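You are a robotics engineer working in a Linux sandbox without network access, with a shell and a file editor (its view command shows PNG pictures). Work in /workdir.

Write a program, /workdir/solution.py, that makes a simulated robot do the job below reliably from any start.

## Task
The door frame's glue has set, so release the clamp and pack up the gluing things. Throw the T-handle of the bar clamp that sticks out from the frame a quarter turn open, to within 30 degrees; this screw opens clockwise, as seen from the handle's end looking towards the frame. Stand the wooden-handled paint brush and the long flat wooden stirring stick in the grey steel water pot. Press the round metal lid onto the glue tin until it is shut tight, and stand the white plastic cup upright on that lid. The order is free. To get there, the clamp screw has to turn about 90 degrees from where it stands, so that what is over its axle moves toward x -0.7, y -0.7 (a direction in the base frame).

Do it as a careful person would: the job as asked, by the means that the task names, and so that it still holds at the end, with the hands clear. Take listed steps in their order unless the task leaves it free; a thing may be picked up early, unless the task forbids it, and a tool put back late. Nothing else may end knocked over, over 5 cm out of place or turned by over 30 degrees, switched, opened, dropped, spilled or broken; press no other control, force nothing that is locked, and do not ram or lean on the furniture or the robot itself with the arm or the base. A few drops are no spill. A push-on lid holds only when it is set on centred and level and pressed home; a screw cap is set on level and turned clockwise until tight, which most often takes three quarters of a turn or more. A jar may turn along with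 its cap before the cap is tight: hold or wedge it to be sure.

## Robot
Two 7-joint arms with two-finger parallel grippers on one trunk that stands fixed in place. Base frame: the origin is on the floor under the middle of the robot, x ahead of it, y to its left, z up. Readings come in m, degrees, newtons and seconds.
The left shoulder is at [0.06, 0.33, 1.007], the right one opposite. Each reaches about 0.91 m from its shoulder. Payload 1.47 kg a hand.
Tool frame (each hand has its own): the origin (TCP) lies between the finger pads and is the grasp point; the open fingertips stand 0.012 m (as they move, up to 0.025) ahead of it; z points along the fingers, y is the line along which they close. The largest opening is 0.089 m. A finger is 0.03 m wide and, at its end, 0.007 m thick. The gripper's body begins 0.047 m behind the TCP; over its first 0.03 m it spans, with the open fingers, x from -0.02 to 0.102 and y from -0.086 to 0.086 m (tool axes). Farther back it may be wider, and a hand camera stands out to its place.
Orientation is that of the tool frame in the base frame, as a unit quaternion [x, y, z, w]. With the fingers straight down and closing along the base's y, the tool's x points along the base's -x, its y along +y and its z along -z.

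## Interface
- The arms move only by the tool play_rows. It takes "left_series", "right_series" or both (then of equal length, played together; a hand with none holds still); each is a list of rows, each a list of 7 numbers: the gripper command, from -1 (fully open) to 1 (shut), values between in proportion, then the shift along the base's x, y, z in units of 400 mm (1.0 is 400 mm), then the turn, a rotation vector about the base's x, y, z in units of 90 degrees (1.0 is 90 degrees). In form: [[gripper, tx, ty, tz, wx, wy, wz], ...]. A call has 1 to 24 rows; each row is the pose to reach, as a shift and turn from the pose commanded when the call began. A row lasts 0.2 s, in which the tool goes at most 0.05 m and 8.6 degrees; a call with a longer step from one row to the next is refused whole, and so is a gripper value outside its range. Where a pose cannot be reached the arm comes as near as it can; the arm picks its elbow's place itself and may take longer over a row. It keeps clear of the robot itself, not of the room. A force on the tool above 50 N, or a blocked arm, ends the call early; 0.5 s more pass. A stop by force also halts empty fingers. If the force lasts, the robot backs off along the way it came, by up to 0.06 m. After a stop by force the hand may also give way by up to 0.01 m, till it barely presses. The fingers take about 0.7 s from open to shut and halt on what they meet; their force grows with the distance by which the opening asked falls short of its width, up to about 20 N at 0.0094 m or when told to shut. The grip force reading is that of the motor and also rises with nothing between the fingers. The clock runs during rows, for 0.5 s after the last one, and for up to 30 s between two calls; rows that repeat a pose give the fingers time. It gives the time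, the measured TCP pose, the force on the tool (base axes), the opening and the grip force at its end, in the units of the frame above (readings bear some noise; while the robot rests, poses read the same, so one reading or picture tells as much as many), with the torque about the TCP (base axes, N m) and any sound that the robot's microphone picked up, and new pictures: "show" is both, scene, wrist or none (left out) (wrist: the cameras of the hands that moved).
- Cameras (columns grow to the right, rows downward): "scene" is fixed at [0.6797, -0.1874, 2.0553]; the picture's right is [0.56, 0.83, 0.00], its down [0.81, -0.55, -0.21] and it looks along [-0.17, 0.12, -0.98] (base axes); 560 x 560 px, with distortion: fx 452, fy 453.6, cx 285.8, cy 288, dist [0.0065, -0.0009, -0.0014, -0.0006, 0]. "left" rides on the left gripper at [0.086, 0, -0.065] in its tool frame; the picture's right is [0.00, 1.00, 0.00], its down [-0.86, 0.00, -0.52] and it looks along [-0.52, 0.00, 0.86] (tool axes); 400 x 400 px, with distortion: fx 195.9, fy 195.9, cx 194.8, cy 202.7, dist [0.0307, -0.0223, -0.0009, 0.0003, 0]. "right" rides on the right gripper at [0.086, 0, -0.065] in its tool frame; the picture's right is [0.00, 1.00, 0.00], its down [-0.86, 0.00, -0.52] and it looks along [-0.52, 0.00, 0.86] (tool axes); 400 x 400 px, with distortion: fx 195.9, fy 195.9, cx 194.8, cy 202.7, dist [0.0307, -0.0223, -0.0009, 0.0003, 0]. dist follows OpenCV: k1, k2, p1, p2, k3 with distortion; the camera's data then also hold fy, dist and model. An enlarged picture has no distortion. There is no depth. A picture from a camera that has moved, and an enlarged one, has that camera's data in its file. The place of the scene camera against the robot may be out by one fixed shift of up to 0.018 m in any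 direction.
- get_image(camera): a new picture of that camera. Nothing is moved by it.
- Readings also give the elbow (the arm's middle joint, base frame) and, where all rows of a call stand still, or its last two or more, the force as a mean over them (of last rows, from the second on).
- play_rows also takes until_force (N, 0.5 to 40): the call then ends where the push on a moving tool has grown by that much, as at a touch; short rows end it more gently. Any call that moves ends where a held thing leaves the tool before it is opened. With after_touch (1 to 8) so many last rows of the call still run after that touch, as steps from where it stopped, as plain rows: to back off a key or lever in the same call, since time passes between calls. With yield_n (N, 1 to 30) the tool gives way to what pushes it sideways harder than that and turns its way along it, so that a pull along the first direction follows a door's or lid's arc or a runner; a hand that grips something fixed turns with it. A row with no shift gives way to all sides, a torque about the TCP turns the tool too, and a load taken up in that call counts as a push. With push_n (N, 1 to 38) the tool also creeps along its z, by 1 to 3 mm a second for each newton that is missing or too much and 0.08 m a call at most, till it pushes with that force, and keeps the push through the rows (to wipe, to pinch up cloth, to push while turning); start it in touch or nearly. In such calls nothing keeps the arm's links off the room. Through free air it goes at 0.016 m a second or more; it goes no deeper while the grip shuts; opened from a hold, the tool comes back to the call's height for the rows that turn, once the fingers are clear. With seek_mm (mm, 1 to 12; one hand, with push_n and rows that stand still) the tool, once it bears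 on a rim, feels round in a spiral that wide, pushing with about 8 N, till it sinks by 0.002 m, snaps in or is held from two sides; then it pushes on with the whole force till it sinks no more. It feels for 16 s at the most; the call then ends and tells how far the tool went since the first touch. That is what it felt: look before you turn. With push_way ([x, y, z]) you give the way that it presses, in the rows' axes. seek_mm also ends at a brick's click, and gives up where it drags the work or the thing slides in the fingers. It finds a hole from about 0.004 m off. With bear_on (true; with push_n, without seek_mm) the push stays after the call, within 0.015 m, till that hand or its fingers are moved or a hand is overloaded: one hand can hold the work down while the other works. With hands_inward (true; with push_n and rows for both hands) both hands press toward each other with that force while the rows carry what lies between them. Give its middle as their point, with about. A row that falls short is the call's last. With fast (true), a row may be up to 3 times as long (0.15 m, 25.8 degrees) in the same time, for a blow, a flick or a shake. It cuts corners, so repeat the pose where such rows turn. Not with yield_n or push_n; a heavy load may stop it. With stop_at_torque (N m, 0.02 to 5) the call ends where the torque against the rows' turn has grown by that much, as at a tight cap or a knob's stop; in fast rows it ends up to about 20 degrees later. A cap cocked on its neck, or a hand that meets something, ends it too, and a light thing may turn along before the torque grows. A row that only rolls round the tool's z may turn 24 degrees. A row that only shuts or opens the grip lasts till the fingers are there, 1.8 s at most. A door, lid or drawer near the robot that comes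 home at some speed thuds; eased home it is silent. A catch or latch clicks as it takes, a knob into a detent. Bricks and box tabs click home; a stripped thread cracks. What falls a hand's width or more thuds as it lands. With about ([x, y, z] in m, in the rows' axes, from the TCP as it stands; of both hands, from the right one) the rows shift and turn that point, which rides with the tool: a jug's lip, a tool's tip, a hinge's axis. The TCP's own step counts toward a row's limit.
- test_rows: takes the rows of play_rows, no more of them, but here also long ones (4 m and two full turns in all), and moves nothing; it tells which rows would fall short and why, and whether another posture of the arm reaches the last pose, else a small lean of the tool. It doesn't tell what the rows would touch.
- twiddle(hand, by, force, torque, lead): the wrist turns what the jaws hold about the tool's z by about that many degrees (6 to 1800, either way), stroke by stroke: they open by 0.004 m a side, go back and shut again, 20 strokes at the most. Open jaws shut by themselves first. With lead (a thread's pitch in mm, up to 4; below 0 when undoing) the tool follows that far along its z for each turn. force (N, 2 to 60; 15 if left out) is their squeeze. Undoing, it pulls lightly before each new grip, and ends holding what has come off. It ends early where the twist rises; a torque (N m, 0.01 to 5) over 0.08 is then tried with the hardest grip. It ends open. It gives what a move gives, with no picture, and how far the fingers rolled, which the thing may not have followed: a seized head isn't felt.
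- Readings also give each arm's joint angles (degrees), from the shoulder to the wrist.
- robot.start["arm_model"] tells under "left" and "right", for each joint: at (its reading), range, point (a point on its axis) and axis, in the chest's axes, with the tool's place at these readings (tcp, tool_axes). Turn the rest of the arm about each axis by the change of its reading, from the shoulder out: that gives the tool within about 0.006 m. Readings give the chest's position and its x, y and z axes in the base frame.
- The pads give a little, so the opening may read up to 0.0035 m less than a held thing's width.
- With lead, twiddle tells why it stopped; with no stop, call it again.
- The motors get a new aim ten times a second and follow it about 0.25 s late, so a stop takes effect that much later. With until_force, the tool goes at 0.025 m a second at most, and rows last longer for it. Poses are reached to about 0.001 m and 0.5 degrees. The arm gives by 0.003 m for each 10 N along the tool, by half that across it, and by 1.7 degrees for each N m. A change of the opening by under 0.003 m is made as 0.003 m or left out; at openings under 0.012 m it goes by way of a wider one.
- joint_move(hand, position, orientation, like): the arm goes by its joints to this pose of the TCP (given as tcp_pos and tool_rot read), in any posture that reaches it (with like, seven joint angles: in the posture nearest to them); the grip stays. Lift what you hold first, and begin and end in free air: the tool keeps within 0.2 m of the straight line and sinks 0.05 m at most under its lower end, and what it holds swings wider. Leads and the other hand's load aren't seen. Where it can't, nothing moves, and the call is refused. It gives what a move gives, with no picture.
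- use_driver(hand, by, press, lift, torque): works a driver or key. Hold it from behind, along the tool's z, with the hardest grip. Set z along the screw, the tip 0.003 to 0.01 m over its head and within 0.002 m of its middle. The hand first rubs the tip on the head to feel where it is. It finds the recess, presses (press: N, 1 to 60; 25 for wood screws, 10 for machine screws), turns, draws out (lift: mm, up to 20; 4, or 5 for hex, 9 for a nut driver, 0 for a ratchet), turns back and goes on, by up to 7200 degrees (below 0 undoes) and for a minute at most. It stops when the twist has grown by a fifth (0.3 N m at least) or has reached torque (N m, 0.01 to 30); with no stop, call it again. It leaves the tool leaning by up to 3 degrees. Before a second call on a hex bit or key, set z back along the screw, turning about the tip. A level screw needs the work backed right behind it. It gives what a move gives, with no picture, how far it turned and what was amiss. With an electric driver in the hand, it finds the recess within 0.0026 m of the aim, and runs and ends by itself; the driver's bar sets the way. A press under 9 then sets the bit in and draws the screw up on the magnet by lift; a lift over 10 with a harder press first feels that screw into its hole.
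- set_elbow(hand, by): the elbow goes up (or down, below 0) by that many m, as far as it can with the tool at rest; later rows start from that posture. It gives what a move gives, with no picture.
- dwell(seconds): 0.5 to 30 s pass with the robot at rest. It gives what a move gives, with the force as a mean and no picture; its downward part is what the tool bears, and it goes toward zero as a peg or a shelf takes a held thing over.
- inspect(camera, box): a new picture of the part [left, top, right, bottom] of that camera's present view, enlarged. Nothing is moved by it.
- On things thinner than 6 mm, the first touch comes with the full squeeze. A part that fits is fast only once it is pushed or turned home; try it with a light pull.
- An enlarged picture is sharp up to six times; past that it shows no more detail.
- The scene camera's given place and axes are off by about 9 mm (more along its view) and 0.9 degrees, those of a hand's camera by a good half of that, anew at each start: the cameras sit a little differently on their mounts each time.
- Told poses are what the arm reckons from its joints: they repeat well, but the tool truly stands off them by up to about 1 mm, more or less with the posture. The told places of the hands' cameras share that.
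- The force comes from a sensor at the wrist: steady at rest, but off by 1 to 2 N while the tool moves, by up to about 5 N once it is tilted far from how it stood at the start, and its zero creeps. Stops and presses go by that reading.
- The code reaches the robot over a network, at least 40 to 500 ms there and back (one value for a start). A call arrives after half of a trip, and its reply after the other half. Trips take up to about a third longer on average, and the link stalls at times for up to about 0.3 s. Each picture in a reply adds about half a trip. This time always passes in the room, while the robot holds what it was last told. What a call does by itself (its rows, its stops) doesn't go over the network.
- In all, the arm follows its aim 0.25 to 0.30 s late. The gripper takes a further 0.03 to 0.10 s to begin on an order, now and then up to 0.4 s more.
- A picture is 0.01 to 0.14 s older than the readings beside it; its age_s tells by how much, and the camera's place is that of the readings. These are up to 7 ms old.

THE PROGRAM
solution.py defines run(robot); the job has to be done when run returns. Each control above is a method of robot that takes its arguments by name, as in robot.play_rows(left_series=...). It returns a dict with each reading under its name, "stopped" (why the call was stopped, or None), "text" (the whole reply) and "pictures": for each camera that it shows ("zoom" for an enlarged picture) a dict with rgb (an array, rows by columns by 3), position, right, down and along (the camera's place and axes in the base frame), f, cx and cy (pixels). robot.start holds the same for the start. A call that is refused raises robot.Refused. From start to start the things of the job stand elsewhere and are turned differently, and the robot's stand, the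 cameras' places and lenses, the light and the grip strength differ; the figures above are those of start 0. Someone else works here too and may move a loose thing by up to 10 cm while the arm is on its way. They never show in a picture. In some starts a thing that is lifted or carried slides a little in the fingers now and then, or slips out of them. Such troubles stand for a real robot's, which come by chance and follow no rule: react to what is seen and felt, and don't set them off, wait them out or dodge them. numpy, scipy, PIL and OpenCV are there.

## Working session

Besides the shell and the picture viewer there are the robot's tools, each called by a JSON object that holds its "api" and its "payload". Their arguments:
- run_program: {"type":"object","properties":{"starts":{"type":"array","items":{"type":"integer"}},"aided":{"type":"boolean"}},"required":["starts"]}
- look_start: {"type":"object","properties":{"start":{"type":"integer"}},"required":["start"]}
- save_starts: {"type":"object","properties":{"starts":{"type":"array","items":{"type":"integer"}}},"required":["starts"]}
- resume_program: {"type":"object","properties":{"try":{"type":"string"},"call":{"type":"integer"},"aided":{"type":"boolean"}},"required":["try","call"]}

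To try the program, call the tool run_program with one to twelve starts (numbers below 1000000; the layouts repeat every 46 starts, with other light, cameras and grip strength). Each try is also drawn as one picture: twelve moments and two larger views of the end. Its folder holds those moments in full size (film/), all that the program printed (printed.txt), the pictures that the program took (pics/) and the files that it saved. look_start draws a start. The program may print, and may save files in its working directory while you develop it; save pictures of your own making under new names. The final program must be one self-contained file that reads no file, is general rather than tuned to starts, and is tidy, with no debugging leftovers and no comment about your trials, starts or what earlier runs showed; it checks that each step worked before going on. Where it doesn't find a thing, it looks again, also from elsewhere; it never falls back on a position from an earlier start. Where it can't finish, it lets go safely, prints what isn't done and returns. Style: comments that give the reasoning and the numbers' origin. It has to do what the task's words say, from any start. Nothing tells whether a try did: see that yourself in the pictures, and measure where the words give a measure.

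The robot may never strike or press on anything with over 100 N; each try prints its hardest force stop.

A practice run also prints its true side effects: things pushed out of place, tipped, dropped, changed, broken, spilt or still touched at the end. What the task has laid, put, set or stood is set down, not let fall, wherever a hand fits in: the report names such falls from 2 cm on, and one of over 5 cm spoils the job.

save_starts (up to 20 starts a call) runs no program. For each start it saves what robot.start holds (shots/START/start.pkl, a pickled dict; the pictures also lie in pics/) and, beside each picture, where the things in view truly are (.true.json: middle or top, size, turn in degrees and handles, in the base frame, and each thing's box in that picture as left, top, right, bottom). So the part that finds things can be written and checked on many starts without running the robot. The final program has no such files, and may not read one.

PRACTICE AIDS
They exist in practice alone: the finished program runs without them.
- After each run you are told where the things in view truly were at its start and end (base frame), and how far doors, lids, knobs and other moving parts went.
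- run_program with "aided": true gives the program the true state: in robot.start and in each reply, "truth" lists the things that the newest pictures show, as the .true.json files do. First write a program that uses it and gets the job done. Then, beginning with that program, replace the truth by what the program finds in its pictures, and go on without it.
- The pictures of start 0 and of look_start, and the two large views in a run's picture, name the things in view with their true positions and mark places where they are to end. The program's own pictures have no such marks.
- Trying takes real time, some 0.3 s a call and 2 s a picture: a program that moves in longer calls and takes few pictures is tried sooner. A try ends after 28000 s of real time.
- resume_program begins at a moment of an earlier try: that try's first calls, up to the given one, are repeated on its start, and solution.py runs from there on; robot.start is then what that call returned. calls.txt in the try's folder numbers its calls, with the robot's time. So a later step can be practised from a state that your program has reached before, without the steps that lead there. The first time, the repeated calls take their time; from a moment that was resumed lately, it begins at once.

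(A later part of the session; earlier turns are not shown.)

```bash
cd /workdir; cp solution_v9.py solution.py; cat runs/043_start413/log.txt | cut -c1-200
```

```text
    begin side  right (320,) 0.04 off 1
    #4 right lid err 1.4 -2.6 -3.0 az 0.0 s 0.85
    #6 right lid err 0.6 -2.6 -3.0 az 0.0 s 0.82
P before press 1 [0.447, -0.211, 0.94] 3 tin [0.447, -0.214, 0.869] [ 0.  -0.8  0.8]
P before press 2 [0.447, -0.213, 0.94] 0 tin [0.447, -0.213, 0.869] [ 1.9 -1.3  2.7]
  #19 play_rows ['heard: snap']
P after True [-3.5 -1.1 27. ] [0.447, -0.213, 0.938] 0 tin [0.447, -0.213, 0.869]
P result True
    begin side  right (320,) 0.01 off 2
    #24 right lid err 1.6 -3.7 3.0 az 0.0 s 0.79
    #26 right lid err 1.4 -4.0 3.0 az 0.0 s 0.77
P before press 2 [0.447, -0.213, 0.938] 0 tin [0.447, -0.213, 0.869] [0.1 0.1 0.7]
P after False [-4.9 -0.9 45. ] [0.447, -0.213, 0.938] 0 tin [0.447, -0.213, 0.869]
  #42 play_rows ['stopped in row 9 (right hand): the held thing left the tool; the commanded pose is now the measured one']
  #45(44) MOVED tin lid [ 0.447 -0.213  0.938] -> [ 0.45  -0.216  0.938] rel [-0.003 -0.003  0.029] -> [-0.    -0.002  0.029] tilt 0 yaw 50.0 w 0.0201
P before press 3 [0.45, -0.216, 0.938] 0 tin [0.45, -0.216, 0.869] [ 0.8 -1.3  2.6]
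P after False [-1.8 -2.7 46.3] [0.45, -0.215, 0.938] 0 tin [0.45, -0.216, 0.869]
  #58 play_rows ['stopped in row 9 (right hand): the held thing left the tool; the commanded pose is now the measured one']
  #61(60) MOVED glue tin [ 0.449 -0.215  0.869] -> [ 0.455 -0.217  0.869] rel [-0.001 -0.002  0.098] -> [ 0.004 -0.004  0.098] tilt 0 yaw -46.0 w 0.0201
  #61(60) MOVED tin lid [ 0.449 -0.215  0.938] -> [ 0.455 -0.217  0.938] rel [-0.001 -0.002  0.029] -> [ 0.004 -0.004  0.029] tilt 0 yaw 53.0 w 0.0201
P before press 4 [0.455, -0.217, 0.938] 0 tin [0.455, -0.217, 0.869] [ 1.9 -1.1  3.6]
P after False [-2.9 -1.7 47.8] [0.455, -0.216, 0.938] 0 tin [0.455, -0.216, 0.869]
  #74 play_rows ['stopped in row 10 (right hand): the held thing left the tool; the commanded pose is now the measured one']
P again True
```

```bash
cd /workdir && ls && wc -l src/*.py
```

```text
dev
pics
runs
shots
solution.py
solution_v7.py
solution_v8.py
solution_v9.py
src
src_v1
src_v2
src_v3
src_v4
src_v5
src_v6
src_v7
src_v8
src_v9
start0
viz
   149 src/a_head.py
   210 src/b_plan.py
   140 src/c_arm.py
   308 src/d1_see.py
   270 src/d2_eyes.py
   973 src/e_job.py
  2050 total
```

```bash
cd /workdir && cat src/a_head.py src/b_plan.py src/c_arm.py
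```

```text
"""Release the bar clamp and pack up the gluing things.

The job is done in this order: clamp, lid, cup, brush, stick.  Brush and stick come last because
they stand tall in the pot and would be in the way of the other work; the wide brush goes in first.

Each step looks for its things, plans with a model of the arms and the room, looks again from
close by just before it touches anything, and checks the outcome.  A step that goes wrong is
begun again from a fresh look.  Lengths are in metres, angles in degrees, forces in newtons.
"""
from contextlib import suppress
from dataclasses import dataclass, field, replace
from functools import lru_cache
from itertools import product

import cv2
import numpy as np
from scipy.optimize import least_squares
from scipy.spatial.transform import Rotation

# Sizes of the workplace and its things, measured in rectified pictures and by touch.
BENCH = 0.800           # height of the bench top
FRAME = 0.843           # height of the door frame's upper face
STILE_WIDTH = 0.139     # the frame's member that lies along the bench's edge
BENCH_MARGIN = 0.012    # by this much the bench reaches past the stile
AXLE = 0.824            # height of the clamp screw
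BAR_HALF, BAR_RADIUS = 0.077, 0.0065        # the T-handle's cross bar
TIN_TOP, TIN_RADIUS = 0.938, 0.059
LID_THICK, LID_RADIUS = 0.007, 0.055
LID_SHUT = TIN_TOP + 0.004                  # the lid's upper face when it is pressed home
CUP_HEIGHT, CUP_RADIUS = 0.075, 0.038
CUP_AXIS, CUP_SLOPE = 0.034, 7.0            # of the tapered cup on its side: its middle's height, its axis' rise
POT_TOP, POT_FLOOR, POT_RADIUS = 0.895, 0.805, 0.036
ON_EDGE = BENCH + 0.05  # the top of a brush that has fallen so as to stand on its narrow side

# The gripper.  Its fingers swing on links, so the tips advance as they shut.
FULL_OPEN = 0.089
TIP_BY_OPENING = ([0.0, 0.02, 0.03, 0.045, 0.06, 0.07, 0.08, 0.089],
                  [0.0242, 0.0253, 0.025, 0.0238, 0.0211, 0.0189, 0.0158, 0.0124])
FINGER_HALF = 0.015     # half a finger's width
CAMERA_PLACE = np.array([0.086, 0.0, -0.065])       # in the tool frame
CAMERA_LEAN = 31.2      # the hand camera looks this far off the tool's z, toward the fingers

UP = np.array([0.0, 0.0, 1.0])


class Trouble(Exception):
    """Something did not go as planned; the step has to begin again from a new look."""


class NoRoute(Trouble):
    """The arm cannot get there.  Nothing has touched anything."""


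# ---------------------------------------------------------------------------------- geometry

def unit(vector):
    return vector / np.linalg.norm(vector, axis=-1, keepdims=True)


def flat(azimuth):
    """The level unit vector that points at this azimuth."""
    return np.array([np.cos(np.radians(azimuth)), np.sin(np.radians(azimuth)), 0.0])


def bearing(vector):
    return float(np.degrees(np.arctan2(vector[1], vector[0])))


def wrap(angle):
    return (angle + 180.0) % 360.0 - 180.0


def at_height(place, height):
    return np.array([place[0], place[1], height])


def apart(first, second):
    """Distance of two places as seen from above."""
    return float(np.hypot(first[0] - second[0], first[1] - second[1]))


def turn(rotation_vector):
    return Rotation.from_rotvec(rotation_vector, degrees=True).as_matrix()


def pose(place, axes):
    """A 4 x 4 transform; stacks of places and axes give a stack of them."""
    result = np.zeros(np.shape(place)[:-1] + (4, 4))
    result[..., :3, :3], result[..., :3, 3], result[..., 3, 3] = axes, place, 1.0
    return result


def apply(transform, points):
    """Carry points (n x 3) by a transform, or by each of a stack of transforms."""
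    return points @ np.swapaxes(transform[..., :3, :3], -1, -2) + transform[..., None, :3, 3]


def shifted(transform, shift):
    return pose(transform[:3, 3] + shift, transform[:3, :3])


def backed(transform, distance):
    """The tool's pose drawn back along its fingers."""
    return shifted(transform, -distance * transform[:3, 2])


def hand_pose(place, azimuth, tilt, roll=0.0):
    """Fingers tilted from straight down toward the azimuth; with no roll the camera leads."""
    ahead, tilt = flat(azimuth), np.radians(tilt)
    x = ahead * np.cos(tilt) + UP * np.sin(tilt)
    z = ahead * np.sin(tilt) - UP * np.cos(tilt)
    return pose(place, np.column_stack([x, np.cross(z, x), z]) @ turn(roll * UP))


def tip_ahead(opening):
    return float(np.interp(opening, *TIP_BY_OPENING))


def between(start, end, step, angle):
    """Evenly spaced poses from start (left out) to end; both may be stacks of poses."""
    shift = end[..., :3, 3] - start[..., :3, 3]
    swing = Rotation.from_matrix(end[..., :3, :3] @ np.swapaxes(start[..., :3, :3], -1, -2))
    swing = swing.as_rotvec(degrees=True)
    count = max(np.linalg.norm(shift, axis=-1).max() / step,
                np.linalg.norm(swing, axis=-1).max() / angle)
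    shares = np.linspace(0.0, 1.0, int(count) + 2)[1:]
    return [pose(start[..., :3, 3] + share * shift, turn(share * swing) @ start[..., :3, :3])
            for share in shares]


@dataclass
class Thing:
    """Where a thing was last seen: the middle of its upper face, and the way that it points."""
    place: np.ndarray
    azimuth: float = 0.0
    state: str = ""     # after a slip: "fallen" on its side, where a cup's place is on its axis, or "upturned"

    @property
    def along(self):
        return flat(self.azimuth)

    @property
    def across(self):
        """The level direction to its left."""
        return flat(self.azimuth + 90.0)

    @property
    def pose(self):
        return pose(self.place, turn(self.azimuth * UP))


# ------------------------------------------------------------------------- models for planning

@dataclass
class Solid:
    """An upright prism from the floor to its top; in plan, a rectangle grown by a radius."""
    centre: np.ndarray
    top: float
    radius: float = 0.0
    azimuth: float = 0.0
    halves: tuple = (0.0, 0.0)

    def distance(self, points):
        x, y = points[..., 0] - self.centre[0], points[..., 1] - self.centre[1]
        cos, sin, _ = flat(self.azimuth)
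        along = np.maximum(np.abs(x * cos + y * sin) - self.halves[0], 0.0)
        across = np.maximum(np.abs(y * cos - x * sin) - self.halves[1], 0.0)
        side = np.maximum(np.hypot(along, across) - self.radius, 0.0)
        return np.hypot(side, np.maximum(points[..., 2] - self.top, 0.0))


NO_LOAD = np.zeros((0, 4))
LINK_RADII = [0.07, 0.06, 0.06, 0.06, 0.06, 0.05, 0.05]     # elbow, four along the forearm, two at the wrist
# Balls (x, y, z, radius in the tool frame) that cover the gripper's body, camera and flange, sized
# from the robot's specification and its outline in the scene camera.
HAND_BALLS = np.array([
    [0, 0, -0.067, 0.022], [0, 0.03, -0.067, 0.022], [0, -0.03, -0.067, 0.022],
    [0, 0.02, -0.115, 0.038], [0, -0.02, -0.115, 0.038], [-0.03, 0, -0.1, 0.032],
    [0.085, 0, -0.076, 0.028], [0.055, 0, -0.1, 0.028],
    [0, 0, -0.165, 0.042], [0, 0, -0.21, 0.042], [0, 0, -0.25, 0.048]])


def finger_balls(opening):
    """Balls that cover both fingers, from the tips back to the knuckles."""
    tip, pad = tip_ahead(opening), opening / 2
    one = np.array([[0.009, pad + 0.004, tip - 0.006, 0.007], [-0.009, pad + 0.004, tip - 0.006, 0.007],
                    [0, pad + 0.006, tip - 0.025, 0.015], [0, pad + 0.018, tip - 0.048, 0.017],
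                    [0, 0.041 + 0.32 * opening, -0.047, 0.018]])
    return np.vstack([one, one * [1, -1, 1, 1]])


class Chain:
    """One arm's kinematics, from the model that the robot tells.  Works on stacks of postures."""
    LEVER = 0.25        # a turn of the tool weighs as much as its shift at about the hand's length

    def __init__(self, start, side):
        model = start["arm_model"][side]
        chest = pose(np.array(start["chest position"]), np.array(start["chest axes"]).T)
        self.told_at = np.array(model["at"])
        self.low, self.high = np.array(model["range"]).T
        self.points = apply(chest, np.array(model["point"]))
        self.axes = unit(np.array(model["axis"]) @ chest[:3, :3].T)
        self.tool = chest @ pose(np.array(model["tcp"]), np.array(model["tool_axes"]).T)
        self.shoulder = self.points[0]

    def forward(self, posture):
        """The tool's pose, and each joint's place and axis."""
        change = np.radians(posture - self.told_at)[..., None, None]
        axes, shift = np.eye(3) + 0 * change[..., 0, :, :], 0 * posture[..., :3]
        joint_places, joint_axes = [], []
        for joint, (point, axis) in enumerate(zip(self.points, self.axes)):
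            joint_places.append(axes @ point + shift)
            joint_axes.append(axes @ axis)
            cross, angle = np.cross(np.eye(3), axis), change[..., joint, :, :]
            axes = axes @ (np.eye(3) + np.sin(angle) * cross + (1 - np.cos(angle)) * (cross @ cross))
            shift = joint_places[-1] - axes @ point
        return pose(shift, axes) @ self.tool, np.stack(joint_places, -2), np.stack(joint_axes, -2)

    def solve(self, posture, goal, rounds, pull):
        """Damped least squares toward the goal poses; gives the postures and what they miss by.

        Like the robot's own controller it takes the least joint motion, with a pull that
        untwists the upper arm (third joint) and so keeps the elbow up.
        """
        for count in range(rounds + 1):
            tool, places, axes = self.forward(posture)
            swing = Rotation.from_matrix(goal[:, :3, :3] @ np.swapaxes(tool[:, :3, :3], 1, 2))
            miss = np.hstack([goal[:, :3, 3] - tool[:, :3, 3], self.LEVER * swing.as_rotvec()])
            if count == rounds:
                return posture, np.linalg.norm(miss, axis=1)
            rates = np.concatenate([np.cross(axes, tool[:, None, :3, 3] - places), self.LEVER * axes], 2)
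            wish = np.zeros_like(posture)
            wish[:, 2] = -pull * np.radians(posture[:, 2]) * (count < rounds - 2)
            miss -= np.einsum("nj,njk->nk", wish, rates)
            normal = np.swapaxes(rates, 1, 2) @ rates + 1e-4 * np.eye(6)
            step = np.degrees(wish + (rates @ np.linalg.solve(normal, miss[..., None]))[..., 0])
            posture = posture + step / np.maximum(np.abs(step).max(1, keepdims=True) / 25.0, 1.0)

    def postures_for(self, goals):
        """Elbow-up postures that reach the poses, with the index of the pose that each is for."""
        wrists = np.array([[0, 70], [0, -50], [90, 70], [-90, 70], [175, 70]])      # joints 5 and 6
        index = np.repeat(np.arange(len(goals)), len(wrists))
        goals = goals[index]
        outward = goals[:, :3, 3] - self.LEVER * goals[:, :3, 2] - self.shoulder
        seeds = np.tile([0.0, 10.0, 0.0, 70.0, 0.0, 0.0, 0.0], (len(goals), 1))
        seeds[:, 0] = np.degrees(np.arctan2(outward[:, 1], outward[:, 0])) * self.axes[0, 2]
        seeds[:, 4:6] = np.tile(wrists, (len(goals) // len(wrists), 1))
        postures, miss = self.solve(seeds, goals, 24, 0.3)
        postures = wrap(postures)
        good = np.flatnonzero((miss < 0.001) & (self.leeway(postures) > 5.0))
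        # Several seeds end in the same posture: keep one of each.
        kinds = np.column_stack([index[good], np.round(postures[good] / 20.0)])
        good = good[np.unique(kinds, axis=0, return_index=True)[1]]
        return postures[good], index[good]

    def leeway(self, posture):
        """Degrees to the nearest joint limit.  The elbow is straight at 23; 33 counts as a limit."""
        margin = np.minimum(posture - self.low, self.high - posture).min(-1)
        return np.minimum(margin, posture[..., 3] - 33.0)

    def balls(self, posture, opening, load=NO_LOAD):
        """Centres and radii of balls that cover elbow, forearm, wrist, hand, fingers and load."""
        tool, places, axes = self.forward(posture)
        elbow, wrist, roll = places[..., 3:4, :], places[..., 5:6, :], axes[..., 4:5, :]
        forearm = unit(roll * np.sum(roll * (elbow - wrist), -1, keepdims=True))
        balls = np.vstack([HAND_BALLS, finger_balls(opening), load])
        centres = [elbow, wrist + forearm * np.array([[0.08], [0.16], [0.24], [0.31]]),
                   wrist + axes[..., 5:6, :] * np.array([[0.04], [-0.04]]), apply(tool, balls[:, :3])]
        return np.concatenate(centres, -2), np.concatenate([LINK_RADII, balls[:, 3]])

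    def clearance(self, posture, solids, opening, load=NO_LOAD, touched=()):
        """The narrowest gap between the moving arm and the room, or its own trunk and upper arm.

        Fingers and load may meet the solids that are named as touched.
        """
        centres, radii = self.balls(posture, opening, load)
        elbow, hand, fingers = centres[..., :1, :], len(LINK_RADII), len(LINK_RADII) + len(HAND_BALLS)
        gap = np.full(posture.shape[:-1], 1.0)
        for name, solid in solids.items():
            end = fingers if name in touched else None
            gap = np.minimum(gap, (solid.distance(centres[..., :end, :]) - radii[:end]).min(-1))
        trunk = Solid(self.shoulder, self.shoulder[2], 0.01)
        gap = np.minimum(gap, (trunk.distance(centres[..., 1:, :]) - radii[1:]).min(-1) - 0.075)
        for share in (0.35, 0.7, 1.0):
            middle = self.shoulder + share * (elbow - self.shoulder)
            own = np.linalg.norm(centres[..., hand:, :] - middle, axis=-1) - radii[hand:]
            gap = np.minimum(gap, own.min(-1) - 0.08)
        return gap


@dataclass
class Way:
    """One way to do a piece of work: tool poses that are joined by straight moves."""
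    poses: list
    cost: float = 0.0
    load: np.ndarray = field(default_factory=lambda: NO_LOAD)     # balls in the tool frame
    note: object = None             # whatever the step needs to know about this way
    arm: object = None              # filled in by the planner, like the posture at the first pose
    posture: np.ndarray = None


def rate_ways(arm, ways, solids, opening, touched=(), posture=None):
    """The ways that this arm can go, cheapest first; each pays for tight gaps and joint limits.

    All ways have the same number of poses and the same load.  With a posture given they all begin
    from it, else from any posture that reaches their first pose.
    """
    chain, paths = arm.chain, np.array([way.poses for way in ways])
    if posture is None:
        starts, index = chain.postures_for(paths[:, 0])
    else:
        starts, index = np.tile(posture, (len(ways), 1)), np.arange(len(ways))
    now, gap, leeway = starts, np.ones(len(starts)), np.full(len(starts), 90.0)
    haste = np.zeros(len(starts))
    path = [paths[:, 0]]
    for leg in range(1, paths.shape[1]):
        path += between(paths[:, leg - 1], paths[:, leg], 0.03, 12.0)
    for goals in path:
        if not len(index):
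            return []
        new, miss = chain.solve(now, goals[index], 3, 0.02)
        haste = np.maximum(haste, np.abs(new - now).max(1))
        leeway = np.minimum(leeway, chain.leeway(new))
        gap = np.minimum(gap, chain.clearance(new, solids, opening, ways[0].load, touched))
        # A joint that has to swing over 30 degrees in one short step is at a singular posture.
        good = (miss < 0.002) & (leeway > 5.0) & (gap > 0.003) & (haste < 30.0)
        starts, index, now = starts[good], index[good], new[good]
        gap, leeway, haste = gap[good], leeway[good], haste[good]
    costs = (4.0 * np.maximum(1 - gap / 0.04, 0) ** 2 + 3.0 * np.maximum(1 - leeway / 35.0, 0) ** 2
             + np.maximum(haste / 15.0 - 1, 0) + np.abs(starts - arm.posture).sum(1) / 600.0)
    rated = [replace(ways[i], cost=ways[i].cost + cost, arm=arm, posture=start)
             for i, cost, start in zip(index, costs, starts)]
    return sorted(rated, key=lambda way: way.cost)


def joint_route(arm, goal, solids):
    """Postures that lead to the goal on straight joint moves, well clear of the room.

    The direct move is tried first, then detours with the shoulder, elbow and wrist bent otherwise.
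    """
    chain, start, chance = arm.chain, arm.posture, np.random.default_rng(0)
    ends = chain.clearance(np.array([start, goal]), solids, arm.opening, arm.load)
    shares = np.linspace(0.0, 1.0, 13)[1:, None]
    for spread, count in ((0.0, 1), (0.5, 60), (1.0, 120), (1.6, 200)):
        bend = spread * (chance.normal(size=(count, 2, 7)) * [15, 15, 0, 20, 15, 25, 15] + [0, -20, 0, 0, 0, 0, 0])
        along = np.sort(chance.uniform(-0.3, 1.3, size=(count, 2, 1)).clip(0, 1), axis=1)
        vias = (start + along * (goal - start) + bend).clip(chain.low + 8, chain.high - 25)
        routes = np.concatenate([np.tile(start, (count, 1, 1)), vias, np.tile(goal, (count, 1, 1))], 1)
        if not spread:
            routes = np.array([[start, (2 * start + goal) / 3, (start + 2 * goal) / 3, goal]])
        samples = (routes[:, :-1, None] + shares * np.diff(routes, axis=1)[:, :, None]).reshape(count, -1, 7)
        # 4 cm are asked for; near its ends a route need only be as clear as the ends themselves.
        off = [np.abs(samples - end).max(-1) for end in (start, goal)]
        asked = np.minimum(0.04, np.minimum(*(gap - 0.003 + 0.001 * far for gap, far in zip(ends, off))))
        clear = (chain.clearance(samples, solids, arm.opening, arm.load) >= asked).all(1)
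        if clear.any():
            lengths = np.linalg.norm(np.diff(routes[clear], axis=1), axis=2).sum(1)
            return list(routes[clear][lengths.argmin(), 1:]) if spread else [goal]
    return None


# ------------------------------------------------------------------------------ moving an arm

class Arm:
    """One arm: its newest readings, and moves that raise Trouble unless they go as told."""

    def __init__(self, robot, side):
        self.robot, self.side, self.chain = robot, side, Chain(robot.start, side)
        self.read(robot.start)
        self.aim, self.opening = self.pose, FULL_OPEN      # what was last commanded
        self.load = NO_LOAD
        self.taken = None       # while it carries something: the way to put that back
        self.parked = False

    def read(self, reply):
        def reading(name):
            return np.array(reply[f"{self.side}_{name}"])
        self.pose = pose(reading("tcp_pos"), Rotation.from_quat(reading("tool_rot")).as_matrix())
        self.posture, self.force = reading("joint angles"), reading("ft_force")
        self.width, self.text = float(reading("gripper_width")), reply["text"]

    @property
    def place(self):
        return self.pose[:3, 3]

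    def holds(self):
        """Whether something keeps the fingers from shutting as told; empty ones get there to 0.3 mm."""
        return self.width > self.opening + 0.0012

    def rows(self, poses):
        """Poses as the robot's rows: shifts in units of 0.4 m and turns in units of 90 degrees."""
        poses = np.array(poses)
        shifts = (poses[:, :3, 3] - self.aim[:3, 3]) / 0.4
        turns = Rotation.from_matrix(poses[:, :3, :3] @ self.aim[:3, :3].T).as_rotvec(degrees=True) / 90
        grip = np.full(len(poses), 1.0 - 2.0 * self.opening / FULL_OPEN)
        return {f"{self.side}_series": np.column_stack([grip, shifts, turns]).tolist()}

    def play(self, poses, retries=3, **options):
        """Play the poses, 24 to a call.  Tells whether a touch that was asked for ended them."""
        self.parked = False
        for first in range(0, len(poses), 24):
            chunk = poses[first:first + 24]
            try:
                reply = self.robot.play_rows(**self.rows(chunk), **options)
            except self.robot.Refused as refusal:
                raise Trouble(f"{self.side} arm: {refusal}") from None
            self.read(reply)
            stopped = reply["stopped"] or ("a pose was out of reach" if "out of reach" in self.text else "")
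            self.aim = self.pose if stopped else chunk[-1]      # the robot goes on from where it got
            if "as much as was asked" in stopped:
                return True
            if "left the tool" in stopped and not self.taken and retries:
                # Fingertips that rest on a thing can pass for a grip; nothing has been lost.
                nearest = first + np.argmin([np.abs(each - self.pose).sum() for each in chunk])
                return self.play(self.path([poses[nearest]], 0.02) + poses[nearest + 1:], retries - 1, **options)
            if stopped:
                raise Trouble(f"{self.side} arm: {stopped}")
        return False

    def path(self, goals, step):
        """Rows' poses through the goals; they turn by 7.5 degrees at most, where 8.6 are allowed."""
        poses = [self.aim]
        for goal in goals:
            poses += between(poses[-1], goal, step, 7.5)
        return poses[1:]

    def can_go(self, goals):
        """The robot's own word on whether it reaches these poses, one after the other."""
        self.aim = self.pose
        try:
            return not goals or "fall short" not in self.robot.test_rows(**self.rows(goals))["text"]
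        except self.robot.Refused:
            return False

    def move(self, *goals, step=0.04):
        """Straight moves through free air.  There the reading is the truer place to start from."""
        self.aim = self.pose
        self.play(self.path(goals, step) + [goals[-1]])

    def push(self, *goals, step=0.005):
        """Slow moves in contact, where the arm gives and its aim lies beyond the reading."""
        self.play(self.path(goals, step) + [goals[-1]] * 2)

    def feel(self, goal, force, step=0.004):
        """Creep toward the goal; tells whether the tool met something on the way."""
        self.aim = self.pose
        return self.play(self.path([goal], step), until_force=force)

    def grip(self, opening):
        """Set the fingers; the second row gives them time to settle."""
        self.opening = opening
        self.play([self.aim] * 2)

    def jump(self, line, like):
        """Go to the line's end by a joint move; tells whether the robot agreed to it."""
        try:
            reply = self.robot.joint_move(
                hand=self.side, position=line[-1][:3, 3].tolist(), like=like.tolist(),
                orientation=Rotation.from_matrix(line[-1][:3, :3]).as_quat().tolist())
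        except self.robot.Refused:
            return False
        self.read(reply)
        self.aim, self.parked = self.pose, False
        if reply["stopped"]:
            raise Trouble(f"{self.side} arm: {reply['stopped']}")
        return True

    def lead(self, line):
        """Lead the tool along the line at 0.15 m a second or less; tells whether the robot agreed to it."""
        agreed = self.can_go(line)
        if agreed:
            self.move(*line, step=0.03)
        return agreed

    def swing(self, posture, goal):
        """Change to the posture in pieces, so that the tool keeps to the planned line.

        A joint move is quick, but would fling a thing that slips; so a load is led if it can be.
        The robot then picks the elbow's place itself, which a joint move on the spot puts right.
        """
        pieces = int(np.abs(posture - self.posture)[:7 if self.taken else 6].max() / 65.0) + 1
        for like in np.linspace(self.posture, posture, pieces + 1)[1:]:
            line = list(self.chain.forward(np.linspace(self.posture, like, 13)[1:])[0])
            if goal is not None and np.allclose(like, posture):
                line[-1] = goal
            if self.taken and self.lead(line):
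                if np.abs(like - self.posture).max() > 15.0:
                    self.jump(line, like)
            elif not (self.jump(line, like) or self.lead(line)):
                raise NoRoute(f"the {self.side} arm cannot change to that posture")

    def travel(self, posture, solids, goal=None):
        """Go to the posture (and exactly to the tool pose, if one is given) around the solids."""
        route = joint_route(self, posture, solids)
        if route is None:
            raise NoRoute(f"no clear route for the {self.side} arm")
        for via in route[:-1]:
            self.swing(via, None)
        self.swing(posture, goal)
```

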